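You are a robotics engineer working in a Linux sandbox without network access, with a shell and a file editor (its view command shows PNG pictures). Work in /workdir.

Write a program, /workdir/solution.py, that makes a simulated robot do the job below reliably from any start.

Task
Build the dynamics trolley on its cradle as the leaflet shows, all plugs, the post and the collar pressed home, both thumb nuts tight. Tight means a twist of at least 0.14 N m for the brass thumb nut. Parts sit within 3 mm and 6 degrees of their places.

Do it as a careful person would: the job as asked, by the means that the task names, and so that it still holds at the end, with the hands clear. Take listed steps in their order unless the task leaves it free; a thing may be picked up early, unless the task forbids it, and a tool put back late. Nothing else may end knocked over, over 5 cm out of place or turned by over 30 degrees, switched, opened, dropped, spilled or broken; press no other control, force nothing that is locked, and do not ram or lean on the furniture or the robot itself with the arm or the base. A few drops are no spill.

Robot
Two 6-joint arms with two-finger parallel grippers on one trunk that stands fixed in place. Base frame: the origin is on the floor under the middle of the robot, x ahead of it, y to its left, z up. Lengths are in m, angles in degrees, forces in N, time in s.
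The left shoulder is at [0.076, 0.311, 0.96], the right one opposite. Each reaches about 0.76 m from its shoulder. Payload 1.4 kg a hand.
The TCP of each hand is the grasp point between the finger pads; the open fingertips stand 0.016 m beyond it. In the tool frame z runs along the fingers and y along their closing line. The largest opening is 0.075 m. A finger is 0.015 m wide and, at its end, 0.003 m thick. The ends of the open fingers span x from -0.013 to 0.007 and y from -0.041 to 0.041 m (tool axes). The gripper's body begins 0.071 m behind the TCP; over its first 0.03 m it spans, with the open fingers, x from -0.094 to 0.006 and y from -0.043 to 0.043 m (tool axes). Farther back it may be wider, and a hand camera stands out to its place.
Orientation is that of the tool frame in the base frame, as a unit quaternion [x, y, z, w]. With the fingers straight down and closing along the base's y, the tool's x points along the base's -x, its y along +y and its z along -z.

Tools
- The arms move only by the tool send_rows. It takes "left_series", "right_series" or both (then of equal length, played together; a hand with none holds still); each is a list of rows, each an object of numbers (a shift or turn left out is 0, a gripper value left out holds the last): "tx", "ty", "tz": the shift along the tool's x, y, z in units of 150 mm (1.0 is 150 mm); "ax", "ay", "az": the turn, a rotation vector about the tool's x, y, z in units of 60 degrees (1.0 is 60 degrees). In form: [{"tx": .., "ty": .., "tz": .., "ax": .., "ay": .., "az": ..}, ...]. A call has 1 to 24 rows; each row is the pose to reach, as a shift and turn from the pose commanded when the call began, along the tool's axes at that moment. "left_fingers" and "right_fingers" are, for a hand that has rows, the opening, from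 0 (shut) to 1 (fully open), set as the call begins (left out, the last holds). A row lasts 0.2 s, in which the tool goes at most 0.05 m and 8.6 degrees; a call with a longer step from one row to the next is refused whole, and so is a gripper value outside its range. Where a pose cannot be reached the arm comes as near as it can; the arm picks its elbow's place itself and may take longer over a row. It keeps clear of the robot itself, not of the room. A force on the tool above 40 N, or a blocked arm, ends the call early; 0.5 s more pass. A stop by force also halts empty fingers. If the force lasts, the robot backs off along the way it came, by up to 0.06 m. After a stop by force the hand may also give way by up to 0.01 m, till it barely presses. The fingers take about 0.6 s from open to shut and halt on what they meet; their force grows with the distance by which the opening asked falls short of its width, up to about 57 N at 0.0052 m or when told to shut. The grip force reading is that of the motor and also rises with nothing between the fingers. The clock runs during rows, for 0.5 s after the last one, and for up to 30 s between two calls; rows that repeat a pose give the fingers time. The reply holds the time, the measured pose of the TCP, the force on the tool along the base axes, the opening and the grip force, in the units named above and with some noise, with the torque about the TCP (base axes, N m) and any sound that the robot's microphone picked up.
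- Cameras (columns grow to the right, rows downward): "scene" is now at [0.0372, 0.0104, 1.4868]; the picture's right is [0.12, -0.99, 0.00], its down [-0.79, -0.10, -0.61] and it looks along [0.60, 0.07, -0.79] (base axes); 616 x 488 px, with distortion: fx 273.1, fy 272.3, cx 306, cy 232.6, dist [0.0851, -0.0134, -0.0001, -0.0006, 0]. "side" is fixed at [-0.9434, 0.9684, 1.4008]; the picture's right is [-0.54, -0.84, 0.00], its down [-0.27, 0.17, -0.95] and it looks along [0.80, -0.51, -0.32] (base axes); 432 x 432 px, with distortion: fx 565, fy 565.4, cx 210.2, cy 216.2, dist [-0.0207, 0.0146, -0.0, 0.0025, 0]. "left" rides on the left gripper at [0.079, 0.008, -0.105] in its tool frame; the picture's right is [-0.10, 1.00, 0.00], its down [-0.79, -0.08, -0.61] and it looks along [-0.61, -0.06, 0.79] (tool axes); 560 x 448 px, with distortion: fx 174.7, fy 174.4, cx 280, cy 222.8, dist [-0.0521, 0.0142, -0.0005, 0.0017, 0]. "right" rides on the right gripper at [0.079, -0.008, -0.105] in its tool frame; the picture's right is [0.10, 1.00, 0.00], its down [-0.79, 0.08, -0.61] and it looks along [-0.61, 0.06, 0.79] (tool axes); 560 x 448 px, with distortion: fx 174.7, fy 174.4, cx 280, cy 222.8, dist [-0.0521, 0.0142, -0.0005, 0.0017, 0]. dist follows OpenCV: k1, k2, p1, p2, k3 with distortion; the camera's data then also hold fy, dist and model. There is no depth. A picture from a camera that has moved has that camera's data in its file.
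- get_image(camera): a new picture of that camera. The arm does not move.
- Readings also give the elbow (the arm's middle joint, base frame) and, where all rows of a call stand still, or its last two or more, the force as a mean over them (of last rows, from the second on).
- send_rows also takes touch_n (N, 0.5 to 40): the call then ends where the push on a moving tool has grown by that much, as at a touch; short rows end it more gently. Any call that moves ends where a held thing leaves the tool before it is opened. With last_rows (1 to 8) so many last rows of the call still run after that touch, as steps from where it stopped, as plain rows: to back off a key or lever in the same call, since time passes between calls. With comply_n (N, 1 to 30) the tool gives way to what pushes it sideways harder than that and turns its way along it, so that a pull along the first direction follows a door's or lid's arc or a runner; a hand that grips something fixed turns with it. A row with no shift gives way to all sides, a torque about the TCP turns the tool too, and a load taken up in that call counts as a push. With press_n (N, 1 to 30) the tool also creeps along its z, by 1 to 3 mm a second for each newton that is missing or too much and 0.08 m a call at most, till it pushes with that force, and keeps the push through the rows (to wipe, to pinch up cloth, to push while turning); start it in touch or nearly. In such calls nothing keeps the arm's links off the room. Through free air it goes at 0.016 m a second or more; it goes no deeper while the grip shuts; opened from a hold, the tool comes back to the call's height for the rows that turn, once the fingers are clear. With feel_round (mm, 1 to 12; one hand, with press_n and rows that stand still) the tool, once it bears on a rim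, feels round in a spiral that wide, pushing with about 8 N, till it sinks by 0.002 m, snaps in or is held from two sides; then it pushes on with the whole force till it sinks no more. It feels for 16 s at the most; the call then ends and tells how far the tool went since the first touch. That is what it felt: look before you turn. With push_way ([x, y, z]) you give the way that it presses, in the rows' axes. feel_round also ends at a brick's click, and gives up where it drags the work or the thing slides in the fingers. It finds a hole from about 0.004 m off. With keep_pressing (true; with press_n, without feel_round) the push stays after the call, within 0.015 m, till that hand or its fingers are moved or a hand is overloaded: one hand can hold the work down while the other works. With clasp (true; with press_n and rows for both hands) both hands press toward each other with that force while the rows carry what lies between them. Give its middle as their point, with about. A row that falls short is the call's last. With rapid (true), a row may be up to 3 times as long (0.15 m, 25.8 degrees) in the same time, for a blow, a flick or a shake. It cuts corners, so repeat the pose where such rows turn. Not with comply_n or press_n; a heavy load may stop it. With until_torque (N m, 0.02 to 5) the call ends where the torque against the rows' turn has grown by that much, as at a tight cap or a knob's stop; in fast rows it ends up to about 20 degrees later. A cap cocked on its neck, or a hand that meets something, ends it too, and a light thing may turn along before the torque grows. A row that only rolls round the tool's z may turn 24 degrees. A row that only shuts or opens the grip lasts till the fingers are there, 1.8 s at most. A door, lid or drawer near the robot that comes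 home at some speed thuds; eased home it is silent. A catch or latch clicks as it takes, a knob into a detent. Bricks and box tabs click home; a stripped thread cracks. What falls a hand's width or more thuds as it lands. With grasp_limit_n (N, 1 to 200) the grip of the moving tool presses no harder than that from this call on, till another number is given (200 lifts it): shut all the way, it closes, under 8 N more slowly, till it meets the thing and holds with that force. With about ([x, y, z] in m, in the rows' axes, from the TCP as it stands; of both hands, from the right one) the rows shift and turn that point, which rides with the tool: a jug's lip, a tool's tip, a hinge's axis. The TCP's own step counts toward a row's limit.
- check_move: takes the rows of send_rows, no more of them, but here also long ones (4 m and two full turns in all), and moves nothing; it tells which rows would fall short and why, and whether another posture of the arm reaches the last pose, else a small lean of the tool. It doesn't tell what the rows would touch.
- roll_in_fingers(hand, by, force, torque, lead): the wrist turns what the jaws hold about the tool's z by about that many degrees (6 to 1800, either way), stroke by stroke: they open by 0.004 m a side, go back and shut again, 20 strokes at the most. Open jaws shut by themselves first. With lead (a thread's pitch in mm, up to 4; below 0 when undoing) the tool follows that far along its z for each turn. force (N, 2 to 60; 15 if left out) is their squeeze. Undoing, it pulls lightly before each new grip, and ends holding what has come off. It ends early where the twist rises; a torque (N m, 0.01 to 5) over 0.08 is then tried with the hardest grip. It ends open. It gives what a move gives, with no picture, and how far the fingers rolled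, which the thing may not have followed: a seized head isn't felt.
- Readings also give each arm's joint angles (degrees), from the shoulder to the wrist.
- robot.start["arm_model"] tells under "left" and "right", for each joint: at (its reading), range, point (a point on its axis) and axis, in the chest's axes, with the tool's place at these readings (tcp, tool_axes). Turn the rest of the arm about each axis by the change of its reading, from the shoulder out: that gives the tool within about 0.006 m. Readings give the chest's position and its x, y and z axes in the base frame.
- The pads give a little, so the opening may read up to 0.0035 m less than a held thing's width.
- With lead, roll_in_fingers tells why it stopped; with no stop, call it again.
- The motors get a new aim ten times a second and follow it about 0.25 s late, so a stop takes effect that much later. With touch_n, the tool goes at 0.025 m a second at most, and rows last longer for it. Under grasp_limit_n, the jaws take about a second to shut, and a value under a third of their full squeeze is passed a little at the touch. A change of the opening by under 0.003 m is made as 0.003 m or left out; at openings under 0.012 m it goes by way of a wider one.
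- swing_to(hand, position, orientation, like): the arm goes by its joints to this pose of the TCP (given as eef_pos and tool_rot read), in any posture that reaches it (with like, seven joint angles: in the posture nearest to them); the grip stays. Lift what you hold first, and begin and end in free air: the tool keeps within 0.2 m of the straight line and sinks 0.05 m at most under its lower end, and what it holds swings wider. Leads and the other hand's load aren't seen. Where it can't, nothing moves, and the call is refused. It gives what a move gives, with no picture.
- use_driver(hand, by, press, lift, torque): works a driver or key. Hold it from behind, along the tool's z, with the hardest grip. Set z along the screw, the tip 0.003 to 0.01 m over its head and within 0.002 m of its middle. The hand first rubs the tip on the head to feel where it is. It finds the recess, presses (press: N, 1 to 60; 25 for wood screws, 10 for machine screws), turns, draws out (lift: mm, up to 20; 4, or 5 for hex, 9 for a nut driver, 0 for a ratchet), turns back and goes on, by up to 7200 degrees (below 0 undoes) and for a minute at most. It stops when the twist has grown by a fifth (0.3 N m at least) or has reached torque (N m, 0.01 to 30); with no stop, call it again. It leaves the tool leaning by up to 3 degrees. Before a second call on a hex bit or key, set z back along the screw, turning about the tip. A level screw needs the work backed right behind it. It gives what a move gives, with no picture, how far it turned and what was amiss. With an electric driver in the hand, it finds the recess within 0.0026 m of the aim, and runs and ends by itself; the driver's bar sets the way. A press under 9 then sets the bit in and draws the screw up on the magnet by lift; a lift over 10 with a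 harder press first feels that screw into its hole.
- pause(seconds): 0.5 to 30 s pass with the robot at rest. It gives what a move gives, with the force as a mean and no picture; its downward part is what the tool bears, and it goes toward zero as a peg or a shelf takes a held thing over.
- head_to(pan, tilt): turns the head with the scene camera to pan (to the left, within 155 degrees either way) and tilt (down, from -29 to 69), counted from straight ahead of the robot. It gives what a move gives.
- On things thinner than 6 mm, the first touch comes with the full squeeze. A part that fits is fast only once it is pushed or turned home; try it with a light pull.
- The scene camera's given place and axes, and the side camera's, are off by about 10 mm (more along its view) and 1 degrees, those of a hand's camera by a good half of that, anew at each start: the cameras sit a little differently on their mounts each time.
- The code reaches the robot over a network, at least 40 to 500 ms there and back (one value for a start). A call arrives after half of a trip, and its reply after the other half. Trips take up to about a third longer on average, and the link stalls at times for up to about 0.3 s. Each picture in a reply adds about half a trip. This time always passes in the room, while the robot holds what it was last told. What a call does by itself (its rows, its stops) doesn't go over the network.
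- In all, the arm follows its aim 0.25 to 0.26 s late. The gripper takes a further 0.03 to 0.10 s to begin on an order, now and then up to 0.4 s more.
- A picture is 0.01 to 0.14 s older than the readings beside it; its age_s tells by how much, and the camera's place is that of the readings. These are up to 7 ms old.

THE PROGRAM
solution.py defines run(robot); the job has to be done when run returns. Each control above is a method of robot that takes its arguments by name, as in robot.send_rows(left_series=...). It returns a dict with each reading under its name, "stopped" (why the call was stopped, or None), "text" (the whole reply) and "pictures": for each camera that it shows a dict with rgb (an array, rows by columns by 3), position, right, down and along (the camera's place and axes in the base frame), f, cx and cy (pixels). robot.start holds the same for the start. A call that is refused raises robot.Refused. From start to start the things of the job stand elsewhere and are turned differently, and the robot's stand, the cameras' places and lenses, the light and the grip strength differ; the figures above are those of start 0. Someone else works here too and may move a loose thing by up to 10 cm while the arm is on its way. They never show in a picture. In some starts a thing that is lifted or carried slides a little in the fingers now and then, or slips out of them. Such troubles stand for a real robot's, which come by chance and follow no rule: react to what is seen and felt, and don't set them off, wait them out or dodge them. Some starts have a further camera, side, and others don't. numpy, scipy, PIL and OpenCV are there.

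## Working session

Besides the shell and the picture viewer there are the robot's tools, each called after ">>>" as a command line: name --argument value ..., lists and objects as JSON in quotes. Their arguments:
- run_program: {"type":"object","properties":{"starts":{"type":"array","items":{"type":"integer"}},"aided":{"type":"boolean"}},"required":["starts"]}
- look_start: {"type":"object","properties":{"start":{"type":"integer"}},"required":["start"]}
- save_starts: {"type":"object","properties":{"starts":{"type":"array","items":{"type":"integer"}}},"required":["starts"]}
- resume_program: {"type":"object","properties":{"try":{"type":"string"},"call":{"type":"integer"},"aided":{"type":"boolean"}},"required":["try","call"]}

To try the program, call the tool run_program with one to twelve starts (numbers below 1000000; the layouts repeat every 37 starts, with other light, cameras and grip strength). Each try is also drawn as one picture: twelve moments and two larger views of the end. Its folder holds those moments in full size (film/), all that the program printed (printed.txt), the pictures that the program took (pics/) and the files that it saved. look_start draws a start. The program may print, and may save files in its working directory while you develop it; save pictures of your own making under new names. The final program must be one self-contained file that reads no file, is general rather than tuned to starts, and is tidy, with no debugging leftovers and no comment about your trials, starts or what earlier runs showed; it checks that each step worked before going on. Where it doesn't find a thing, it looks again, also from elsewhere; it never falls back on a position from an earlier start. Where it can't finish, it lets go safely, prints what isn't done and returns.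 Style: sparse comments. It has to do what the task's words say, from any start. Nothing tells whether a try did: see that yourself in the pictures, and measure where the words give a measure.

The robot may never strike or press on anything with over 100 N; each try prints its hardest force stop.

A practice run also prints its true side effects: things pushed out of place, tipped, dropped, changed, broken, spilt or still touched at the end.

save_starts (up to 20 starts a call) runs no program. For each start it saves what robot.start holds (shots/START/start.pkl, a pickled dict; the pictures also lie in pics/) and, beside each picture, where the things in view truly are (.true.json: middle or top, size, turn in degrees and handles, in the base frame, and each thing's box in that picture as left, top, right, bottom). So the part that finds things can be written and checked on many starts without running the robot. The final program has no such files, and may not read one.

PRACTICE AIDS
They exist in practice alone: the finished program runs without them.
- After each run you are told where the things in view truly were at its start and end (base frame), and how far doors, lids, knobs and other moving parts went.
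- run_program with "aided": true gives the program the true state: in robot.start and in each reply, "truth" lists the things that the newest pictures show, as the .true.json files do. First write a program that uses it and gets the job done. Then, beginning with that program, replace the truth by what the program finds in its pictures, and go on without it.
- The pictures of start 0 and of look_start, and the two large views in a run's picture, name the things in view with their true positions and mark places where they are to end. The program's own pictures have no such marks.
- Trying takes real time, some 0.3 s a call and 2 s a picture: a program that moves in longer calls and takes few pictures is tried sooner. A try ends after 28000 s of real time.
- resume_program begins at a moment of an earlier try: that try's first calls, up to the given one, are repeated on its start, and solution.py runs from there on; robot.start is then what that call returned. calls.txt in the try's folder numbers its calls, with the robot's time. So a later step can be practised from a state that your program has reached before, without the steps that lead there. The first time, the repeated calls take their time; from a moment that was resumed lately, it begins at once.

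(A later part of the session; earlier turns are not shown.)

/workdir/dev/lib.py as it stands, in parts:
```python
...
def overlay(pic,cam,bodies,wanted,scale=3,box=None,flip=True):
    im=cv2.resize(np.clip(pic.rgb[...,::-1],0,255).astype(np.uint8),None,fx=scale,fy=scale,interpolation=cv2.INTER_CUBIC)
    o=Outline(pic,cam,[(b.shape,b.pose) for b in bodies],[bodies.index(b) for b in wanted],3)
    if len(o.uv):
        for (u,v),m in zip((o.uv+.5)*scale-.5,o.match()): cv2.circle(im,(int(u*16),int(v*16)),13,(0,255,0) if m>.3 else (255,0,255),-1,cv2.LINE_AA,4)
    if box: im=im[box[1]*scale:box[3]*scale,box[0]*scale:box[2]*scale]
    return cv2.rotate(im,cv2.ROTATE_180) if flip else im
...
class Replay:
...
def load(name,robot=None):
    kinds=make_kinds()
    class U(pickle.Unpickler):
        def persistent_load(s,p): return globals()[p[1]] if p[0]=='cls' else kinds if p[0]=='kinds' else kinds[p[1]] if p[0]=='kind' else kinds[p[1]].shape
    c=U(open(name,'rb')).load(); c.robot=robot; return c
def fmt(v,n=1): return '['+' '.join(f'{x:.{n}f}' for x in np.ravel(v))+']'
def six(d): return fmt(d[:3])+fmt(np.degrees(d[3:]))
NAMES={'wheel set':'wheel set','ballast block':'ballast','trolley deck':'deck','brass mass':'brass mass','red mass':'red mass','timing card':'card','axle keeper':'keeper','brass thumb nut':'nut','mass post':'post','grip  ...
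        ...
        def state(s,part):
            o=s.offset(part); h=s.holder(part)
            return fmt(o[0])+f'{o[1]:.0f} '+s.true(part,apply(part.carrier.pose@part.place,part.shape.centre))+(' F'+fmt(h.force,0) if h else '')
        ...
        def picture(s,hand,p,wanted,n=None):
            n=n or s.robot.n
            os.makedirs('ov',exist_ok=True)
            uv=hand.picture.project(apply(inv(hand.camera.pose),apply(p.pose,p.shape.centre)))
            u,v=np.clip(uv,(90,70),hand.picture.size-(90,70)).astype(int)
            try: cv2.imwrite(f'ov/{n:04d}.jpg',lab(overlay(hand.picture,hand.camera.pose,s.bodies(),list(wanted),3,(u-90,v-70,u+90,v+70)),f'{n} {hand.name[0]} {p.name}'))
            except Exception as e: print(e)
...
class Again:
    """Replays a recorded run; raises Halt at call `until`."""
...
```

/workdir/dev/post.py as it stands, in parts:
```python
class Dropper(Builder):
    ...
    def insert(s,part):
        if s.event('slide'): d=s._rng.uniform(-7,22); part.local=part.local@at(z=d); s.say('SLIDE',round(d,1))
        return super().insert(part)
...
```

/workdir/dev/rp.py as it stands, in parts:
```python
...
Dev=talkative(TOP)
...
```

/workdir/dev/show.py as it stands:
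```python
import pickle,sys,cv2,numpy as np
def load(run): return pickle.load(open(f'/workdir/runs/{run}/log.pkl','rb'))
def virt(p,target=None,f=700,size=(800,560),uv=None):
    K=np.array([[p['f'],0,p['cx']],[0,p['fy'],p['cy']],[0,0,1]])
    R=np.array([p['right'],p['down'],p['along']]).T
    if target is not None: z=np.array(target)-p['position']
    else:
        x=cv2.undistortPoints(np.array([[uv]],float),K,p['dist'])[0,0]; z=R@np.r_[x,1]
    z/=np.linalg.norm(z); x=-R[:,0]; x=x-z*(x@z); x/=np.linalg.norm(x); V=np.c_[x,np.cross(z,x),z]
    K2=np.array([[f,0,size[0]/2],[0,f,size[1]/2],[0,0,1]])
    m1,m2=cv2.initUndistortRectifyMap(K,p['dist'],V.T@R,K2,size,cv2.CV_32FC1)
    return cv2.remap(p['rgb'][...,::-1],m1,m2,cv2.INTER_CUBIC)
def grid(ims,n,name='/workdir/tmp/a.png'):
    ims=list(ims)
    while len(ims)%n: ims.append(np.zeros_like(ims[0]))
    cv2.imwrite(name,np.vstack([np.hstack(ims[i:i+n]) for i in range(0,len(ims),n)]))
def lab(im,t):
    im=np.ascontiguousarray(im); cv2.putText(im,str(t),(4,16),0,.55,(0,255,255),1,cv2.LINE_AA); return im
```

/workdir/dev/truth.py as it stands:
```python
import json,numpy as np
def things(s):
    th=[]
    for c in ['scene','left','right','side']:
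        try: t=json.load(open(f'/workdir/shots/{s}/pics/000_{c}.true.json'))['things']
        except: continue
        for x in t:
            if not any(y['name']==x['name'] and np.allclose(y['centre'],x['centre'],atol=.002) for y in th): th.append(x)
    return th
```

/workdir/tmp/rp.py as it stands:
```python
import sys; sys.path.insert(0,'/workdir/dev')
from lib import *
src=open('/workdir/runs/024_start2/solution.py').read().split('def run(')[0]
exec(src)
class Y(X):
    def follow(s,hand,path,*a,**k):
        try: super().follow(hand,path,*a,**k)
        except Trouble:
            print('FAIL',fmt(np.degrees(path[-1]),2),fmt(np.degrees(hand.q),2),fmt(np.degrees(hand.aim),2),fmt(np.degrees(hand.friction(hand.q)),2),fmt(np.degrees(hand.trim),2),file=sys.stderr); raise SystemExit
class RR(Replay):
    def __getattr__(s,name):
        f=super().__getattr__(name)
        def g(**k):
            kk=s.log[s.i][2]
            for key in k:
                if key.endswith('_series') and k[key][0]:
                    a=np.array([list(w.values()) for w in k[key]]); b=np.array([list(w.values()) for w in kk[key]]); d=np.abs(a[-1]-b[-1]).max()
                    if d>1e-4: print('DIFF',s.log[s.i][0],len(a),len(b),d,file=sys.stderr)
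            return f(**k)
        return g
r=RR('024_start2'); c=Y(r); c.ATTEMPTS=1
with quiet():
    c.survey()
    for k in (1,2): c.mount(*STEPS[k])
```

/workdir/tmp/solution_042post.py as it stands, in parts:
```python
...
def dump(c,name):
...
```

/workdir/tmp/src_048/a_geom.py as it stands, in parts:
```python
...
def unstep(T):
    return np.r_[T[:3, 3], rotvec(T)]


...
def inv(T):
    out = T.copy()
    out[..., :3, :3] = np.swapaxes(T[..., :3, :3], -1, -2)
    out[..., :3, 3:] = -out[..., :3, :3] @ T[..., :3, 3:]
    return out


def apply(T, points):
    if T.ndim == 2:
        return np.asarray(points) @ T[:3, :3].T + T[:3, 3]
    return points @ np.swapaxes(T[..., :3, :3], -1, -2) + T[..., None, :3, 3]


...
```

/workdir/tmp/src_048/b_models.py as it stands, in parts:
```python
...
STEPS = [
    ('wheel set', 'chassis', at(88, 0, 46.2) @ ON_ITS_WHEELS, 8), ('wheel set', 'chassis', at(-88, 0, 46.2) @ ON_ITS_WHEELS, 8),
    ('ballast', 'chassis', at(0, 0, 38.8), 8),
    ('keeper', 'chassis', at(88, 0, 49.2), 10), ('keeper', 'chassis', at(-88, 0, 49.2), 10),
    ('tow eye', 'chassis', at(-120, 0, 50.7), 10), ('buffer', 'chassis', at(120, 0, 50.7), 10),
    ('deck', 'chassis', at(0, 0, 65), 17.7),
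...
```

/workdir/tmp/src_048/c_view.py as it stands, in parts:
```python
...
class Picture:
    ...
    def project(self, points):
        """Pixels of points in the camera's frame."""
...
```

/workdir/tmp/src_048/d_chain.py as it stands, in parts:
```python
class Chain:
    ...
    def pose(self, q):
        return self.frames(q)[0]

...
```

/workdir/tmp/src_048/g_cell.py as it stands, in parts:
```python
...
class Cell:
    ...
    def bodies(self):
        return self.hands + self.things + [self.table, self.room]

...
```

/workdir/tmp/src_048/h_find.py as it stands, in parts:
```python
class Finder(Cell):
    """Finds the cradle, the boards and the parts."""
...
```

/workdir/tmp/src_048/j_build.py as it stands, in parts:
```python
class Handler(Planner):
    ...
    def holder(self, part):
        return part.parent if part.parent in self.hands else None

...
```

```bash
cd /workdir && cat dev/rp.py tmp/dk.py && cat src/e_belief.py | sed -n 60,176p
```

```text
"""state(run, call): the builder as it was at that call of a dbg run (SRC must be that run's source)"""
from lib import *
import lib
Dev=talkative(TOP)
def state(run,until,hook=None,loud=False):
    d=f'/workdir/runs/{run}'; ns=[int(os.path.basename(f)[1:-4]) for f in glob.glob(d+'/s[0-9]*.pkl')]; n=max([k for k in ns if k<=until],default=0)
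    r=Again(run,n,until); cwd=os.getcwd(); os.makedirs('/workdir/tmp/rp',exist_ok=True); os.chdir('/workdir/tmp/rp')
    with contextlib.redirect_stdout(sys.stdout if loud else open('log.txt','w')):
        if n: c=load(f'{d}/s{n}.pkl',r); del c.todo[0]
        else: c=Dev(r)
        if hook: hook(c)
        try:
            if not n: c.persist('looking round',lambda a:c.survey())
            while c.todo: c.mount(*c.todo[0]); del c.todo[0]
            c.persist('putting the board back',c.put_back)
        except Again.Halt: pass
    os.chdir(cwd); return c
def wire(hand,items,centre,half=45,S=6):
    pic,cam=hand.picture,hand.camera.pose; u,v=pic.project(apply(inv(cam),centre)).astype(int)
    im=cv2.resize(np.clip(pic.rgb[v-half:v+half,u-half:u+half,::-1],0,255).astype(np.uint8),None,fx=S,fy=S,interpolation=cv2.INTER_CUBIC)
    for pts,col in items:
        for q in (pic.project(apply(inv(cam),pts))-(u-half,v-half)+.5)*S: cv2.circle(im,tuple(int(x) for x in q),1,col,-1)
    return cv2.rotate(im,cv2.ROTATE_180)
def circle(T,x,y,z,r): return apply(T,np.array([(x+r*np.cos(a),y+r*np.sin(a),z) for a in np.arange(0,6.28,.3)]))
import sys,glob,re,numpy as np
name=sys.argv[1]
for d in sorted(sum((glob.glob('/workdir/runs/'+a) for a in sys.argv[2:]),[])):
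    try: L=open(d+'/log.txt').read().split('\n')
    except Exception: continue
    on=False; out=[]; n=0
    for l in L:
        if 'PLAN' in l:
            on=f'PLAN {name}' in l
            if on: out.append(re.search(r'\[.*\]',l)[0].replace(' ','').replace("'",''))
        if 'DONE' in l: on=False
        if on and ' locate ' in l:
            m=re.search(r'locate (\w+) (\S+) moved \[(.*?)\]\[(.*?)\]',l); out.append(f"{m[2]}/{np.linalg.norm(np.array(m[3].split(),float)):.0f}/{np.linalg.norm(np.array(m[4].split(),float)):.0f}")
        if on and 'ENTER' in l: n+=1
    print(d[-12:],n,' '.join(out[:9]))
            pick = self.random.permutation(len(outline.uv))[:200]
            steps = self.random.multivariate_normal(np.zeros(6), cloud, count, check_valid='ignore')
            steps[0] = 0
            shifts = np.einsum('nij,kj->kni', outline.motion()[pick] @ twist_map(frame @ best), steps)
            if blur > 1 and np.median(norm(shifts)) < 1.2 * blur:
                continue
            total = steps + unstep(best)
            score = outline.match(outline.uv[pick] + shifts, blur, 1.2 * blur + 0.7, pick).mean(1)
            top = np.argsort(0.002 * ((total @ prior) * total).sum(1) - score)[:25]
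            best, cloud = best @ step(steps[top[0]]), np.cov(steps[top].T) + 0.02 * cloud
        return unstep(best)

    def fit(self, picture, camera, bodies, group):
        """Matches a group that moves as one to the picture; returns how well each body shows."""
        saved, anchor, n = self.save(), group[0], len(self.cover)
        wanted = [bodies.index(b) for b in group]

        def trace():
            return Outline(picture, camera.pose, [(b.shape, b.pose) for b in bodies], wanted)

        outline, total = trace(), np.zeros(n)
        if len(outline.uv) < 10:
            return {}
        A = self.between(anchor, camera)
        motion = outline.motion() @ twist_map(anchor.pose) @ A
        if np.median(((motion @ self.cover) * motion).sum((1, 2))) > 1.0:
            found = self.search(picture, camera, bodies, group, anchor)
            total = self.cover @ A.T @ np.linalg.solve(A @ self.cover @ A.T + 1e-12 * np.eye(6), found)
            self.nudge(total)
            outline = trace()
        for reach in (3, 2, 2):
            if len(outline.uv) < 10:
                self.restore(saved)
                return {}
            offset, weight = outline.measure(outline.uv, reach)
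            across = np.einsum('ni,nij->nj', outline.normal, outline.motion())
            members = [(outline.body == k, bodies[k].twists() - camera.twists()) for k in wanted if k in outline.body]
            change = np.zeros(n)
            for _ in range(4):
                H, g = np.zeros((n, n)), np.zeros(n)
                for own, twists in members:
                    J, r = across[own], offset[own]
                    w = weight[own] / (1 + ((r - J @ (twists @ change)) / (reach / 3)) ** 2)
                    w /= 0.3 ** 2 * (1 + w.sum() / 60)
                    # Blur may swell or shrink a whole outline, so its size says little.
                    swell = J.T @ w / (w.sum() + 0.25 ** -2)
                    H += twists.T @ (J.T @ (J * w[:, None]) - np.outer(swell, J.T @ w)) @ twists
                    g += twists.T @ (J.T @ (w * r) - swell * (w @ r))
                after = np.linalg.solve(np.eye(n) + self.cover @ H, self.cover)
                change = after @ (g + H @ total) - total
            self.nudge(change)
            total += change
            outline = trace()
            if norm(change @ np.swapaxes(motion, 1, 2)).max() < 0.4:
                break
        match = outline.match() if len(outline.uv) else np.zeros(0)
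        if len(match) < 10 or match.mean() < 0.22:
            self.restore(saved)
            return {b: 0.0 for b in group}
        self.cover = (after + after.T) / 2
        return {bodies[k]: match[outline.body == k].mean() for k in wanted if (outline.body == k).sum() >= 8}

    def see(self, picture, camera, bodies, wanted):
        """Learns from one picture, group by group, the large and well known things first."""
        todo, scores = list(wanted), {}
        while todo:
            anchor = todo[0]
            slack = [np.diag(self.doubt(b, anchor)) @ np.repeat([1, b.shape.radius ** 2], 3) for b in todo]
            group = [b for b, s in zip(todo, slack) if s < 2.0 ** 2]
            scores.update(self.fit(picture, camera, bodies, group))
            todo = [b for b in todo if b not in group]
        return scores


class Body:
    """A rigid thing, placed relative to its parent."""

    def __init__(self, belief, name, shape, parent, local, sigma):
        self.belief, self.name, self.shape, self.parent, self.local = belief, name, shape, parent, local.copy()
        self.slot = belief.enrol(self, sigma)

    @property
    def pose(self):
        return self.local if self.parent is None else self.parent.pose @ self.local

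    @property
    def middle(self):
        return apply(self.pose, self.shape.centre) if self.shape else self.pose[:3, 3]

    def nudge(self, change):
        self.local = self.local @ step(change)

    def twists(self):
        out = np.zeros((6, len(self.belief.cover))) if self.parent is None else self.parent.twists()
        out[:, self.slot] = twist_map(self.pose)
        return out

    def attach(self, parent):
        """Gives the body a new parent and leaves it where it is."""
        F = np.eye(len(self.belief.cover))
        F[self.slot] = self.belief.between(self, parent)
        self.belief.cover = F @ self.belief.cover @ F.T
        self.parent, self.local = parent, inv(parent.pose) @ self.pose

    def loosen(self, sigma, frame=None):
        """Adds doubt, given about the body's middle along the axes of a frame (the world's if None)."""
        axes = at(*self.middle)
        if frame is not None:
            axes[:3, :3] = frame[:3, :3]
        G = twist_map(inv(self.pose) @ axes) * sigma
        self.belief.cover[self.slot, self.slot] += G @ G.T

    def put(self, parent, local, sigma):
        """Forgets what was known and starts again from this place."""
        self.parent, self.local = parent, local.copy()
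        self.belief.cover[self.slot] = self.belief.cover[:, self.slot] = 0
        self.loosen(sigma)
```

```bash
cd /workdir && cat dev/lib.py && cat dev/build.py && sed -n 60,150p src/a_geom.py
```

```text
import sys,os,pickle,time,glob,traceback,json
sys.path.insert(0,'/workdir/dev')
for _f in sorted(glob.glob(os.environ.get('SRC','/workdir/src')+'/*.py')): exec(compile(open(_f).read(),_f,'exec'))
np.set_printoptions(precision=2,suppress=True,linewidth=170)
from show import grid,lab
from truth import things
def overlay(pic,cam,bodies,wanted,scale=3,box=None,flip=True):
    im=cv2.resize(np.clip(pic.rgb[...,::-1],0,255).astype(np.uint8),None,fx=scale,fy=scale,interpolation=cv2.INTER_CUBIC)
    o=Outline(pic,cam,[(b.shape,b.pose) for b in bodies],[bodies.index(b) for b in wanted],3)
    if len(o.uv):
        for (u,v),m in zip((o.uv+.5)*scale-.5,o.match()): cv2.circle(im,(int(u*16),int(v*16)),13,(0,255,0) if m>.3 else (255,0,255),-1,cv2.LINE_AA,4)
    if box: im=im[box[1]*scale:box[3]*scale,box[0]*scale:box[2]*scale]
    return cv2.rotate(im,cv2.ROTATE_180) if flip else im
class Rec:
    """Records all calls."""
    def __init__(s,robot,n=0): pickle.dump(robot.start,open("start.pkl","wb")); s.robot=robot; s.start=robot.start; s.Refused=robot.Refused; s.log=[]; s.n=n; s.t=0; s.truth=s.last_truth=None
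    def __getattr__(s,name):
        if name.startswith('__'): raise AttributeError(name)
        def f(**k):
            r=getattr(s.robot,name)(**k); s.n+=1; s.t=r.get('time_s',s.t)
            with open('calls.pkl','ab') as fh: pickle.dump((s.n,name,k,{a:b for a,b in r.items() if a!='pictures'}),fh)
            if r.get('pictures'):
                os.makedirs('raw',exist_ok=True); pickle.dump(r,open(f'raw/{s.n:04d}.pkl','wb'))
            if 'truth' in r: s.last_truth=r['truth']
            if 'truth' in r and name=='get_image': s.truth=r['truth']
            return r
        return f
    def save(s): pickle.dump(s.start,open('start.pkl','wb'))
def calls(d):
    out={}
    with open(d+'/calls.pkl','rb') as f, contextlib.suppress(EOFError):
        while 1: n,*r=pickle.load(f); out[n]=r
    return out
class Replay:
    Refused=RuntimeError
    def __init__(s,run): s.start,s.log=pickle.load(open(glob.glob(f'/workdir/runs/{run}/log.pkl')[0],'rb')); s.i=0; s.n=0; s.t=0; s.truth=s.last_truth=None
    def __getattr__(s,name):
        if name.startswith('__'): raise AttributeError(name)
        def f(**k):
            n,nm,kk,r=s.log[s.i]; assert nm==name,(n,nm,name); s.i+=1; s.n=n; s.t=r.get('time_s',s.t)
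            if 'truth' in r: s.last_truth=r['truth']
            if 'truth' in r and name=='get_image': s.truth=r['truth']
            return r
        return f
def dump(c,name):
    r=c.robot; c.robot=None
    try:
        class P(pickle.Pickler):
            def persistent_id(s,o):
                for k,v in c.kinds.items():
                    if o is v: return ('kind',k)
                    if o is v.shape: return ('shape',k)
                if o is c.kinds: return ('kinds',0)
                if isinstance(o,type) and globals().get(o.__name__) is o: return ('cls',o.__name__)
        for h in c.hands: h.picture._tones={}
        P(open(name,'wb')).dump(c)
    finally: c.robot=r
def load(name,robot=None):
    kinds=make_kinds()
    class U(pickle.Unpickler):
        def persistent_load(s,p): return globals()[p[1]] if p[0]=='cls' else kinds if p[0]=='kinds' else kinds[p[1]] if p[0]=='kind' else kinds[p[1]].shape
    c=U(open(name,'rb')).load(); c.robot=robot; return c
def fmt(v,n=1): return '['+' '.join(f'{x:.{n}f}' for x in np.ravel(v))+']'
def six(d): return fmt(d[:3])+fmt(np.degrees(d[3:]))
NAMES={'wheel set':'wheel set','ballast block':'ballast','trolley deck':'deck','brass mass':'brass mass','red mass':'red mass','timing card':'card','axle keeper':'keeper','brass thumb nut':'nut','mass post':'post','grip collar':'collar','card clip':'clip','red buffer':'buffer','tow hitch':'tow eye'}
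def talkative(base):
    class Dev(base):
        def say(s,*a): print(f'#{s.robot.n} {s.robot.t:.0f}s',*a,flush=True)
        def call(s,control,**k):
            r=super().call(control,**k)
            extra=[l for l in r['text'].split('\n') if l.strip() and not l.startswith(('time_s','left_','right_','chest','head')) and 'joints allow' not in l]
            extra=[l for l in extra if not l.startswith('stops so far')]
            if extra: s.say('   TEXT',' | '.join(extra)[:400],fmt(max((h.force for h in s.hands),key=norm)))
            return r
        def look(s,hand,*wanted):
            sc=super().look(hand,*wanted); s.compare()
            if wanted:
                p=s.current if s.current in wanted else None; first=wanted[0]
                if p or not (s.current and s.holder(s.current)): s.say(f'  look {hand.name[0]}',first.name,f'{sc.get(first,9):.2f}',*([p.name,f'{sc.get(p,9):.2f}'] if p else []))
                s.picture(hand,p or s.current or first,wanted)
            return sc
        def true(s,part,ref=None):
            ts=[t for t in s.robot.last_truth or [] if NAMES.get(t['name'])==part.name]
            if not ts: return 'T?'
            t=min(ts,key=lambda t:norm(np.array(t['centre'])*1000-part.middle))
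            return 'T'+fmt(np.array(t['centre'])*1000-(part.middle if ref is None else ref))+f"/{t['tilt']}"
        def state(s,part):
            o=s.offset(part); h=s.holder(part)
            return fmt(o[0])+f'{o[1]:.0f} '+s.true(part,apply(part.carrier.pose@part.place,part.shape.centre))+(' F'+fmt(h.force,0) if h else '')
        def locate(s,part,eyes,*a):
            before=part.local.copy(); t=time.time(); r=super().locate(part,eyes,*a)
            if getattr(s,'mute',0): s.say('    scan',f'{r:.2f}',s.true(part)); return r
            s.say('  locate',''.join(e.name[0] for e in eyes),f'{r:.2f}','moved',six(unstep(inv(before)@part.local)),s.true(part),f'{time.time()-t:.0f}s' if time.time()-t>4 else '')
            for e in eyes: s.picture(e,part,list(dict.fromkeys(s.family(s.cradle)+[part])),e.pn)
            return r
        def take_picture(s,hand):
            r=super().take_picture(hand)
            if hand: hand.pn=s.robot.n
            return r
        def sink(s,part,h):
            if h<part.travel: s.say('  ready',s.state(part))
            super().sink(part,h); s.say('  sunk',s.state(part))
        def has_entered(s,part):
            r=super().has_entered(part); s.say('ENTER',part.name,r,s.state(part),'lean',round(np.degrees(np.arccos(np.clip(-s.holder(part).pose[2,2],-1,1))))); return r
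        def sweep(s,part,*a):
            n=s.robot.n; super().sweep(part,*a)
            if s.robot.n>n: s.say('  swept',s.robot.n-n,s.state(part))
        def zigzag(s,part,*a):
            n=s.robot.n; super().zigzag(part,*a); s.say('  zigzag',s.robot.n-n,s.state(part))
        def gauge(s,part):
            r=super().gauge(part); s.say('  gauge',f'{r:.1f}',s.state(part)); return r
        def lower_home(s,part):
            r=super().lower_home(part); s.say('HOME',part.name,r,s.state(part)); return r
        def push(s,hand,force,point):
            super().push(hand,force,point)
            if norm(force)>8: s.say('  press',fmt(force,0),s.state(s.current),fmt(hand.force,0))
        def press_home(s,part):
            r=super().press_home(part); s.say('HOME',part.name,part.snapped,s.state(part)); return r
        def review(s,part,eyes):
            r=super().review(part,eyes); s.say('REVIEW',part.name,f'{r:.2f}',s.state(part)); return r
        def poke(s,part,*a):
            s.say('POKE',part.name); return super().poke(part,*a)
        def follow(s,hand,path,*a,**k):
            try: super().follow(hand,path,*a,**k)
            except Trouble: s.say('FOLLOW',fmt(np.degrees(path[-1])),fmt(np.degrees(hand.q-path[-1]))); raise
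        def persist(s,what,action):
            def act(attempt):
                try: return action(attempt)
                except Exception as e:
                    s.say('TROUBLE',type(e).__name__,e,'<'.join(f.name+str(f.lineno) for f in traceback.extract_tb(e.__traceback__)[::-1] if 'lib.py' not in f.filename)); raise
            return super().persist(what,act)
        def mount(s,name,*a):
            super().mount(name,*a); s.say('DONE',len(STEPS)-len(s.todo),name,f'cpu {time.process_time():.0f}')
            try: dump(s,f's{s.robot.n}.pkl')
            except Exception as e: s.say('no dump',repr(e))
        def draw_out(s,part):
            if part.forced: s.say('DRAW OUT',part.name)
            super().draw_out(part)
        def compare(s):
            told=s.__dict__.setdefault('_told',{})
            for t in s.robot.truth or []:
                ps=[p for p in s.parts if p.name==NAMES.get(t['name'])]
                if ps and all(p.found for p in ps) and s.robot.n>14:
                    d=min((np.array(t['centre'])*1000-apply(p.pose,p.shape.centre) for p in ps),key=norm)
                    if norm(d)>9 and norm(told.get(t['name'],0)-d)>6: s.say('  TRUTH',t['name'],fmt(d,0),t['centre'],t['yaw'],t['tilt']); told[t['name']]=d
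        def settle(s,hand,*a,**k):
            n=s.robot.n; r=super().settle(hand,*a,**k)
            if r>1: s.say(f'  settle {r:.2f} in',s.robot.n-n)
            return r
        def picture(s,hand,p,wanted,n=None):
            n=n or s.robot.n
            os.makedirs('ov',exist_ok=True)
            uv=hand.picture.project(apply(inv(hand.camera.pose),apply(p.pose,p.shape.centre)))
            u,v=np.clip(uv,(90,70),hand.picture.size-(90,70)).astype(int)
            try: cv2.imwrite(f'ov/{n:04d}.jpg',lab(overlay(hand.picture,hand.camera.pose,s.bodies(),list(wanted),3,(u-90,v-70,u+90,v+70)),f'{n} {hand.name[0]} {p.name}'))
            except Exception as e: print(e)
        def twists(s,*a):
            out=[]
            try:
                for t in super().twists(*a): out.append(t); yield t
            finally: s.say('  twists',fmt(out,2),a[1].turned,f'{a[0].opening:.1f}')
        def strokes(s,*a):
            h,g=super().strokes(*a); s.say('STROKES',h.name,len(g),round(np.degrees(np.arccos(np.clip(-g[0,2,2],-1,1))))); return h,g
        def close_on(s,part,grip,*a):
            try: super().close_on(part,grip,*a)
            finally: s.say('  closed',f'{grip.hand.opening:.1f}/{grip.width:.1f}',six(unstep(inv(part.pose@grip.pose)@grip.hand.pose)))
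        def plan(s,part,*a):
            t=time.time(); r=super().plan(part,*a); s.focus=part
            lean=lambda T:round(np.degrees(np.arccos(np.clip(-T[2,2],-1,1))))
            s.say('PLAN',part.name,f'{r[0]:.1f}',[(g.hand.name[0],round(float(g.width)),lean(part.pose@g.pose)) for g in r[1] or []],f'{time.time()-t:.0f}s'); return r
        def rel(s,a,b):
            ts={NAMES.get(t['name']):t for t in s.robot.last_truth or []}
            if a not in ts or b not in ts: return 'R?'
            return 'R'+fmt((np.array(ts[a]['centre'])-ts[b]['centre'])*1000)+f" tilt {ts[a]['tilt']} yaw {ts[a]['yaw']}/{ts[b]['yaw']}"
        def shift_board(s,way,whim):
            b=s.knob.parent; before=b.pose; s.say('SHIFT',fmt(way,0))
            super().shift_board(way,whim); s.say('SHIFTED',six(unstep(inv(before)@b.pose)),'off',six(unstep(inv(s.cradle.pose@b.place)@b.pose)))
        def examine(s,card):
            before=card.local.copy(); s.mute=True
            try: super().examine(card)
            finally: s.mute=False
            s.say('EXAMINE moved',six(unstep(inv(before)@card.local)),s.true(card),'tilt',round(np.degrees(np.arccos(card.pose[2,2]))),f'{s.showing(card,s.hands):.2f}')
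            for e in s.hands: s.picture(e,card,[card]+s.hands,e.pn)
        def centre(s,card,eyes):
            s.say('CENTRE',s.state(card),s.rel('card','clip')); super().centre(card,eyes); s.say('CENTRED',s.state(card),s.rel('card','clip'))
        def confirm(s,part,*a):
            try: super().confirm(part,*a)
            finally:
                if part.name=='card': s.say('CARD',s.state(part),s.rel('card','clip'))
        def mind_pins(s,part,views):
            before=part.local.copy(); super().mind_pins(part,views); s.say('  pins',part.name,'flipped' if angle(before,part.local)>90 else 'kept')
        def square_up(s,part):
            before=part.pose; super().square_up(part); s.say('  square',six(unstep(inv(before)@part.pose)))
        def inspect(s,part,spot):
            r=super().inspect(part,spot); s.say('inspect',part.name,fmt(spot),f'{r:.2f}',fmt(part.middle,0),fmt(part.pose[:3,2],2),s.true(part)); return r
    Dev.__qualname__=Dev.__name__='Dev'; globals()['Dev']=Dev
    return Dev
def sheet(run,ns,cols=3):
    d=glob.glob(f'/workdir/runs/{run}*')[0]
    fs=[f for f in sorted(glob.glob(d+'/ov/*.jpg')) if int(f[-8:-4]) in ns]
    grid([cv2.imread(f) for f in fs],cols)
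import contextlib
TOP=globals().get('Builder') or Turner
def refresh(c):
    c.cradle.shape=cradle_shape(); c.chassis.shape=chassis_shape(); c.table.shape,c.room.shape=room_shapes(*c.cradle.pose[:2,3])
    for b,(extras,_) in zip(c.boards,BOARDS): b.shape=Shape(BOARD,*extras)
@contextlib.contextmanager
def quiet():
    with open('log.txt','w') as f, contextlib.redirect_stdout(f): yield
    print(''.join(open('log.txt').readlines()[-1:])[:200])
def zoom(run,ns,cols=3,crop=(120,90,420,330),s=1):
    d=glob.glob(f'/workdir/runs/{run}*')[0]; ims=[]
    for n in ns:
        im=cv2.imread(f'{d}/ov/{n:04d}.jpg')[crop[1]:crop[3],crop[0]:crop[2]]; ims.append(lab(cv2.resize(im,None,fx=s,fy=s,interpolation=cv2.INTER_AREA if s<1 else cv2.INTER_CUBIC),n))
    grid(ims,cols)
class Again:
    """Replays a recorded run; raises Halt at call `until`."""
    Refused=type('Refused',(Exception,),{})
    class Halt(BaseException): pass
    def __init__(s,run,n=0,until=10**9):
        s.d=glob.glob(f'/workdir/runs/{run}')[0]; s.log=calls(s.d); s.n=n; s.t=0; s.until=until; s.truth=s.last_truth=None
        s.start=pickle.load(open(s.d+'/start.pkl','rb')) if os.path.exists(s.d+'/start.pkl') else None
    def __getattr__(s,name):
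        if name.startswith('__'): raise AttributeError(name)
        def f(**k):
            if s.n>=s.until or s.n+1 not in s.log: raise s.Halt
            s.n+=1; nm,kk,r=s.log[s.n]; assert nm==name,(s.n,nm,name)
            if name=='get_image': r=pickle.load(open(f'{s.d}/raw/{s.n:04d}.pkl','rb'))
            s.t=r.get('time_s',s.t)
            if 'truth' in r: s.last_truth=r['truth']
            if 'truth' in r and name=='get_image': s.truth=r['truth']
            return r
        return f
"""python3 dev/build.py [dbg]: joins src/*.py into solution.py; dbg adds the recorder and the log"""
import glob,sys,re
parts=[open(f).read().strip('\n') for f in sorted(glob.glob('/workdir/src/*.py'))]
text='\n\n\n'.join(parts)+'\n'
if len(sys.argv)>1:
    lib=open('/workdir/dev/lib.py').read(); show=open('/workdir/dev/show.py').read()
    def cut(s,a,b): return s[s.index(a):s.index(b)]
    lab=re.search(r'def lab\(.*?(?=\ndef |\Z)',show,re.S).group(0)
    text+='\n\nimport sys,os,pickle,time,traceback\n'+lab+'\n'+cut(lib,'def overlay','def calls')+cut(lib,'def dump','def load')+cut(lib,'def fmt','def sheet')+'''
_run=run; Builder=talkative(Builder)
def run(robot):
    with open('log.txt','w') as f, contextlib.redirect_stdout(f):
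        try: _run(Rec(robot))
        except Exception: traceback.print_exc(file=sys.stdout)
    print(''.join(l for l in open('log.txt') if not l.startswith('#'))[-1200:])
'''
    if sys.argv[1]!='dbg': text+=open(f'/workdir/dev/{sys.argv[1]}.py').read()
open('/workdir/solution.py','w').write(text)

def blend(A, B, share):
    return A @ step(unstep(inv(A) @ B) * share)


def angle(A, B):
    return np.degrees(np.linalg.norm(rotvec(A[:3, :3].T @ B[:3, :3])))


def norm(v):
    return np.linalg.norm(v, axis=-1)


def unit(v):
    return v / np.maximum(norm(v)[..., None], 1e-12)


def bell(x):
    return np.exp(-0.5 * x * x)


def skew(v):
    return np.array([[0, -v[2], v[1]], [v[2], 0, -v[0]], [-v[1], v[0], 0]])


def twist_map(T):
    """Maps a small step in the frame T to a twist about the world's origin."""
    R = T[:3, :3]
    return np.block([[R, skew(T[:3, 3]) @ R], [np.zeros((3, 3)), R]])


class Solid:
    """A convex piece of one colour. Colour None hides what lies behind it.

    A shiny piece mirrors its surroundings; shade tells by how much light and shadow may change its tone,
    and glint how much brighter it is when its z axis lies level."""

    def __init__(self, corners, colour, drawn=True, hard=True, shiny=False, shade=0.0, glint=0.0):
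        self.corners = np.array(corners, float)
        self.colour, self.shiny, self.shade, self.glint = colour, shiny, shade, glint
        self.drawn = drawn and colour is not None
        self.hard = hard
        self.hull = ConvexHull(self.corners)
        eq = self.hull.equations
        self.planes = eq[np.unique(eq.round(5) + 0.0, axis=0, return_index=True)[1]]

    def edges(self):
        """Corner pairs with the normals of the two faces that meet there."""
        hull = self.hull
        for a, (simplex, others) in enumerate(zip(hull.simplices, hull.neighbors)):
            for k, b in enumerate(others):
                n, m = hull.equations[a, :3], hull.equations[b, :3]
                if a < b and n @ m < 0.9999:
                    yield simplex[k - 1], simplex[k - 2], n, m


def box(x, y, z, colour, **kw):
    """Each extent is a pair of bounds or a half width."""
    spans = [(-s, s) if np.isscalar(s) else s for s in (x, y, z)]
    return Solid(list(itertools.product(*spans)), colour, **kw)


def rod(axis, centre, span, radius, colour, tip=None, **kw):
    """A cylinder or cone along axis 0, 1 or 2; centre gives the two other coordinates."""
    a = np.linspace(0, 2 * np.pi, 32 if radius > 8 else 20, endpoint=False)
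    ring = np.c_[np.cos(a), np.sin(a)]
    ends = zip(span, (radius, radius if tip is None else tip))
    return Solid(np.vstack([np.insert(ring * r + centre, axis, h, 1) for h, r in ends]), colour, **kw)


def hole(x, y, z, radius, colour):
    return rod(2, (x, y), (z - 0.1, z + 0.05), radius, colour, hard=False)


class Shape:
    def __init__(self, *solids):
        self.solids = solids
        self.corners = np.vstack([s.corners for s in solids])
        self.low = np.array([s.corners.min(0) for s in solids])
        self.high = np.array([s.corners.max(0) for s in solids])
        self.centres = (self.low + self.high) / 2
        self.radii = norm(self.high - self.low) / 2
        self.centre = (self.low.min(0) + self.high.max(0)) / 2
        self.radius = norm(self.corners - self.centre).max()
        self.colours = np.array([s.colour or (-1, -1, -1) for s in solids], float)
        self.finish = np.array([(s.shiny, s.shade) for s in solids])
        rows, first = [], 0
        for k, s in enumerate(solids):
            for i, j, n, m in s.edges() if s.drawn else ():
                length = norm(s.corners[j] - s.corners[i])
                count = int(length / 0.9) + 1
```

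```bash
cd /workdir && mkdir -p tmp/decks && cat > tmp/mkdeck.py <<'E'
import sys; sys.path.insert(0,'/workdir/dev')
from rp import *
import rp
for run in sys.argv[1:]:
    def hook(c):
        pass
    orig=Dev.study
    def study(s,eyes,part,*others,trust=1):
        s._trust=trust
        return orig(s,eyes,part,*others,trust=trust)
    origl=Dev.locate
    cnt=[0]
    def locate(s,part,eyes,*a):
        if part.name=='deck' and s.holder(part):
            s._args=(part,eyes,a)
            s._truth=s.robot.last_truth
            dump(s,f'/workdir/tmp/decks/{run[-3:]}_{s.robot.n:04d}.pkl')
        if part.name=='post': raise Again.Halt
        return origl(s,part,eyes,*a)
    Dev.locate=locate
    import post_h
    try: post_h.go(run,Dev)
    except Again.Halt: pass
    Dev.locate=origl
E
cat dev/post.py; ls runs/048_start312; grep -n "locate\|ENTER\|PLAN" runs/048_start312/log.txt | head -30
```

```text
class Dropper(Builder):
    """Practice only: troubles with the post."""
    def event(s,*names):
        if not hasattr(s,'events'):
            s._rng=np.random.default_rng(int(s.robot.start['left_eef_pos'][0]*1e4)+int(s.robot.start['right_eef_pos'][1]*-1e4))
            s.events=list(s._rng.choice(['drop','lay'],s._rng.integers(2)))+['slide']; s.say('EVENTS',s.events)
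        if s.current.name=='post' and s.events and s.events[0] in names: return s.events.pop(0)
    def fall(s,part,way):
        hand=part.parent
        s.slide(hand,at(*way)@hand.pose,6,free=False)
        s.say('DROP',part.name,fmt(way,0),fmt(part.middle,0))
        with contextlib.suppress(Trouble): s.relax(hand,max(hand.width+16,20))
        s.slide(hand,at(z=25)@hand.pose,8,free=False)
        s.relax(hand,0); s.relax(hand); hand.emptied=True
        raise Trouble('dropped on purpose')
    def grasp(s,part,grip):
        if part.name=='post': s.say('GRASP',fmt(part.middle),fmt(part.pose[:3,2],2),s.true(part))
        super().grasp(part,grip)
        e=s.event('drop','far','lay'); rng=s._rng
        if e=='lay': part.slid=True; s.say('LAY'); raise Trouble('laid down on purpose')
        if e:
            way=np.r_[rng.normal(0,1,2)*(4 if e=='drop' else 15)+(0 if e=='drop' else np.array([15,10])),0]
            way[2]=-rng.uniform(0,15) if norm(way)<8 else 0
            s.fall(part,way)
    def line_up(s,part,*a):
        super().line_up(part,*a); e=s.event('seat')
        if e=='seat': s.fall(part,np.r_[s._rng.normal(0,3,2),8])
    def insert(s,part):
        if s.event('slide'): d=s._rng.uniform(-7,22); part.local=part.local@at(z=d); s.say('SLIDE',round(d,1))
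        return super().insert(part)
    def sound(s,post):
        a=post.local; super().sound(post)
        if post.name=='post': s.say('SOUNDED',fmt((inv(a)@post.local)[:3,3]))
    def call(s,*a,**k):
        if s.robot.n>450: raise RuntimeError('enough')
        return super().call(*a,**k)
    def build(s):
        s.todo=[STEPS[7],STEPS[10]]; super().build()
Builder=Dropper; Dropper.__qualname__='Dropper'
calls.pkl
calls.txt
film
film.png
log.txt
ov
pics
printed.txt
raw
solution.py
start.pkl
6:#20 43s PLAN deck 5.2 [('l', 26, 40)] 3s
12:#38 76s   locate lr 0.29 moved [0.4 0.1 2.2][-7.7 0.3 0.6] T[-1.6 1.4 -2.7]/1 
13:#41 81s   locate lr 0.21 moved [0.4 -0.3 -0.1][0.4 -0.5 1.0] T[-0.4 1.7 -2.4]/9 
19:#68 108s ENTER deck False [-7.4 2.2 9.5]1 T[-7.9 2.3 8.6]/8 F[0 -0 1] lean 46
24:#88 129s ENTER deck False [-2.5 -4.4 20.9]1 T[-2.9 -3.7 19.6]/9 F[2 -1 3] lean 47
30:#117 157s ENTER deck False [-6.3 1.8 12.2]2 T[-6.9 2.3 10.6]/8 F[-0 0 1] lean 45
36:#142 182s ENTER deck False [-6.4 1.4 9.6]1 T[-7.9 2.3 7.6]/8 F[0 0 1] lean 46
38:#147 186s   locate lr 0.22 moved [0.4 0.6 -0.1][0.7 -0.3 0.8] T[-2.5 1.8 -1.9]/9 
43:#167 206s ENTER deck True [-6.1 -0.4 13.2]1 T[-7.1 2.1 11.6]/8 F[1 0 1] lean 46
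51:#194 235s ENTER deck False [-0.6 -5.2 21.8]1 T[-2.1 -2.9 20.6]/8 F[1 -2 3] lean 47
57:#213 253s ENTER deck False [-5.9 0.4 10.2]1 T[-7.1 2.1 8.6]/8 F[1 -1 0] lean 46
63:#233 273s ENTER deck False [-5.1 1.1 9.3]1 T[-6.1 2.1 7.6]/7 F[2 -1 -0] lean 45
65:#238 277s   locate lr 0.23 moved [0.1 0.2 0.1][-0.1 0.2 0.5] T[-1.8 1.8 -2.3]/8 
69:#254 295s ENTER deck False [-3.9 -1.8 17.9]1 T[-3.1 2.0 18.6]/8 F[1 1 3] lean 46
74:#271 312s ENTER deck False [-2.9 -2.4 19.4]1 T[-5.1 3.0 19.6]/8 F[0 -1 2] lean 46
79:#291 332s ENTER deck False [-2.9 -1.9 19.4]0 T[-6.1 3.0 18.6]/8 F[1 -1 3] lean 46
84:#313 354s ENTER deck False [0.8 -2.5 19.3]1 T[-3.1 1.0 17.6]/9 F[1 -2 2] lean 47
88:#319 363s PLAN deck 1.4 [('l', 26, 46)] 0s
89:#324 368s   locate lr 0.22 moved [-0.0 -0.1 -0.1][-0.4 0.2 0.6] T[-2.0 2.1 -2.7]/8 
90:#327 371s   locate lr 0.22 moved [0.0 -0.1 -0.0][-0.1 0.2 0.6] T[-1.7 1.9 -1.9]/9 
94:#344 389s ENTER deck False [-2.1 -3.3 21.5]1 T[-3.3 -0.3 20.6]/8 F[2 -2 3] lean 47
99:#367 412s ENTER deck False [-3.6 -2.8 20.1]1 T[-5.3 -0.3 18.6]/8 F[-1 0 2] lean 47
104:#387 432s ENTER deck False [-1.6 -2.5 19.3]1 T[-4.3 0.7 18.6]/9 F[-1 0 3] lean 47
110:#410 455s ENTER deck False [-1.3 -1.6 19.2]1 T[-5.3 1.7 17.6]/8 F[-2 1 2] lean 47
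112:#414 458s   locate lr 0.22 moved [0.1 0.5 -0.2][0.2 -0.0 0.6] T[-1.7 1.9 -2.1]/9 
116:#433 478s ENTER deck False [-1.7 -1.2 21.3]0 T[-1.4 -1.2 20.6]/9 F[-1 0 2] lean 47
```

```bash
cd /workdir && cat > tmp/mkdeck.py <<'E'
import sys; sys.path.insert(0,'/workdir/dev')
from rp import *
import lib
origl=Dev.locate
def locate(s,part,eyes,*a):
    if part.name=='deck' and s.holder(part):
        s._args=(part,eyes,a)
        s._truth=s.robot.last_truth
        dump(s,f'/workdir/tmp/decks/{run[-3:]}_{s.robot.n:04d}.pkl')
    if part.name=='post': raise Again.Halt
    return origl(s,part,eyes,*a)
Dev.locate=locate
for run in sys.argv[1:]:
    def hook(c): c.todo=[STEPS[7]]
    try: state(run,170,hook)
    except Exception as e: print(run,repr(e))
E
export OMP_NUM_THREADS=1 SRC=/workdir/tmp/src_048; time (python3 tmp/mkdeck.py 048_start303 048_start308 048_start309 048_start312 & python3 tmp/mkdeck.py 048_start313 048_start315 048_start316 048_start317; wait); ls -la tmp/decks
```

```text
048_start315 KeyError('Dropper')
048_start316 KeyError('Dropper')
048_start317 KeyError('Dropper')
048_start303 KeyError('Dropper')
048_start308 KeyError('Dropper')
048_start309 KeyError('Dropper')
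total 75112
drwxr-xr-x  2 agent agent     4096 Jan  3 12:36 .
drwxr-xr-x 22 agent agent    12288 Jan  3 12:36 ..
-rw-r--r--  1 agent agent 12816347 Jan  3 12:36 312_0038.pkl
-rw-r--r--  1 agent agent 12816344 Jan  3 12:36 312_0041.pkl
-rw-r--r--  1 agent agent 12816346 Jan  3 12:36 312_0147.pkl
-rw-r--r--  1 agent agent 12816287 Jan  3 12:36 313_0035.pkl
-rw-r--r--  1 agent agent 12816284 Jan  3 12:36 313_0038.pkl
-rw-r--r--  1 agent agent 12816283 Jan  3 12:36 313_0115.pkl
real	0m13.751s
user	0m23.569s
sys	0m0.683s
```

```bash
cd /workdir && sed -i 's/try: state(run,170,hook)/try: state(run,min([170]+[int(os.path.basename(f)[1:-4])-1 for f in glob.glob(f"\/workdir\/runs\/{run}\/s[0-9]*.pkl")]),hook)/' tmp/mkdeck.py && export OMP_NUM_THREADS=1 SRC=/workdir/tmp/src_048; time (python3 tmp/mkdeck.py 048_start303 048_start308 048_start309 & python3 tmp/mkdeck.py  048_start315 048_start316 048_start317; wait); ls tmp/decks
cat > tmp/dt.py <<'E'
import sys; sys.path.insert(0,'/workdir/dev')
from rp import *
import lib
files=sorted(glob.glob('/workdir/tmp/decks/*.pkl'))
if len(sys.argv)>1: files=[f for f in files if any(a in f for a in sys.argv[1:])]
ims=[]
for f in files:
    c=load(f); part,eyes,a=c._args
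    before=part.local.copy(); t=time.time()
    r=Finder.locate(c,part,eyes,*a)
    tr=[t for t in c._truth if NAMES.get(t['name'])=='deck'][0]
    tilt=np.degrees(np.arccos(min(part.pose[2,2],1)))
    print(f[-12:-4],f'{r:.2f}',six(unstep(inv(before)@part.local)),'err',fmt(np.array(tr['centre'])*1000-part.middle),'tilt',tr['tilt'],f'{tilt:.1f}',tr['yaw'],f'{np.degrees(np.arctan2(part.pose[1,0],part.pose[0,0])):.1f}',f'{time.time()-t:.0f}s')
    if len(sys.argv)>1:
        for e in eyes:
            uv=e.picture.project(apply(inv(e.camera.pose),part.middle)); u,v=np.clip(uv,(140,80),e.picture.size-(140,80)).astype(int)
            ims.append(overlay(e.picture,e.camera.pose,c.bodies(),[part],3,(u-140,v-80,u+140,v+80)))
if ims: grid(ims,2)
E
unset SRC; python3 tmp/dt.py
```

```text
303_0035.pkl
303_0038.pkl
308_0041.pkl
308_0044.pkl
309_0036.pkl
309_0039.pkl
312_0038.pkl
312_0041.pkl
312_0147.pkl
313_0035.pkl
313_0038.pkl
313_0115.pkl
315_0040.pkl
315_0043.pkl
316_0040.pkl
316_0043.pkl
317_0036.pkl
317_0039.pkl
303_0035 0.71 [0.0 0.0 0.0][0.3 0.0 -0.1] err [-1.0 -2.5 0.5] tilt 1 0.5 -91.0 -90.4 0s
303_0038 0.71 [0.0 -0.0 -0.0][-0.0 -0.1 -0.0] err [-0.7 -2.3 0.8] tilt 1 0.6 -90.0 -89.8 0s
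308_0041 0.51 [-0.1 0.1 -0.0][1.1 -0.0 -0.0] err [-4.4 -1.0 -0.3] tilt 1 1.6 -90.0 -89.9 1s
308_0044 0.43 [0.1 -0.0 -0.0][-0.2 -0.1 0.0] err [-5.2 -0.5 -0.5] tilt 1 1.1 -90.0 -89.3 1s
309_0036 0.53 [0.1 -0.1 0.1][0.7 -0.2 -0.2] err [-2.6 0.1 0.8] tilt 0 0.3 -90.0 -90.4 1s
309_0039 0.51 [0.0 0.1 -0.1][-0.1 0.0 0.0] err [-2.0 0.1 0.9] tilt 0 0.1 -90.0 -89.6 1s
312_0038 0.29 [0.4 0.1 2.2][-7.7 0.3 0.6] err [-1.6 1.4 -2.7] tilt 1 8.0 -90.0 -90.7 1s
312_0041 0.21 [0.4 -0.3 -0.1][0.4 -0.5 1.0] err [-0.4 1.7 -2.4] tilt 9 1.0 -89.0 -89.1 1s
312_0147 0.22 [0.4 0.6 -0.1][0.7 -0.3 0.8] err [-2.5 1.8 -1.9] tilt 9 1.0 -90.0 -89.8 1s
313_0035 0.67 [0.2 0.1 -0.0][0.1 0.1 -0.2] err [-4.3 -0.4 0.5] tilt 0 0.3 -91.0 -91.4 0s
313_0038 0.63 [0.1 -0.1 0.0][0.3 -0.0 -0.2] err [-3.2 -0.1 -0.3] tilt 1 1.2 -91.0 -91.1 1s
313_0115 0.33 [-0.1 0.4 0.0][-1.1 0.4 -1.1] err [-3.4 -1.3 0.4] tilt 0 0.9 -97.0 -92.0 1s
315_0040 0.57 [-0.2 0.1 -0.1][0.2 0.0 0.0] err [-0.1 0.7 0.1] tilt 1 1.3 -91.0 -90.5 1s
315_0043 0.54 [0.1 0.0 -0.0][0.0 -0.1 0.0] err [0.2 0.8 0.4] tilt 1 0.6 -90.0 -89.6 1s
316_0040 0.68 [0.1 -0.0 0.0][0.4 0.1 0.2] err [-3.7 -1.2 -0.2] tilt 0 0.0 -91.0 -90.5 0s
316_0043 0.68 [0.0 -0.0 0.0][0.1 0.0 -0.0] err [-3.9 -0.2 -0.3] tilt 0 0.6 -90.0 -89.7 0s
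317_0036 0.63 [-0.2 0.1 -0.3][-0.3 -0.3 -5.7] err [-6.9 2.8 0.1] tilt 1 0.5 -97.0 -97.0 1s
317_0039 0.67 [0.0 0.1 0.0][0.1 -0.0 -0.1] err [-6.9 2.9 -0.8] tilt 1 0.8 -90.0 -90.0 0s
real	0m32.832s
user	1m1.017s
sys	0m1.328s
```

```bash
cd /workdir && python3 tmp/dt.py 312_0038 313_0115 308_0044
```

```text
308_0044 0.43 [0.1 -0.0 -0.0][-0.2 -0.1 0.0] err [-5.2 -0.5 -0.5] tilt 1 1.1 -90.0 -89.3 1s
312_0038 0.29 [0.4 0.1 2.2][-7.7 0.3 0.6] err [-1.6 1.4 -2.7] tilt 1 8.0 -90.0 -90.7 1s
313_0115 0.33 [-0.1 0.4 0.0][-1.1 0.4 -1.1] err [-3.4 -1.3 0.4] tilt 0 0.9 -97.0 -92.0 1s
```

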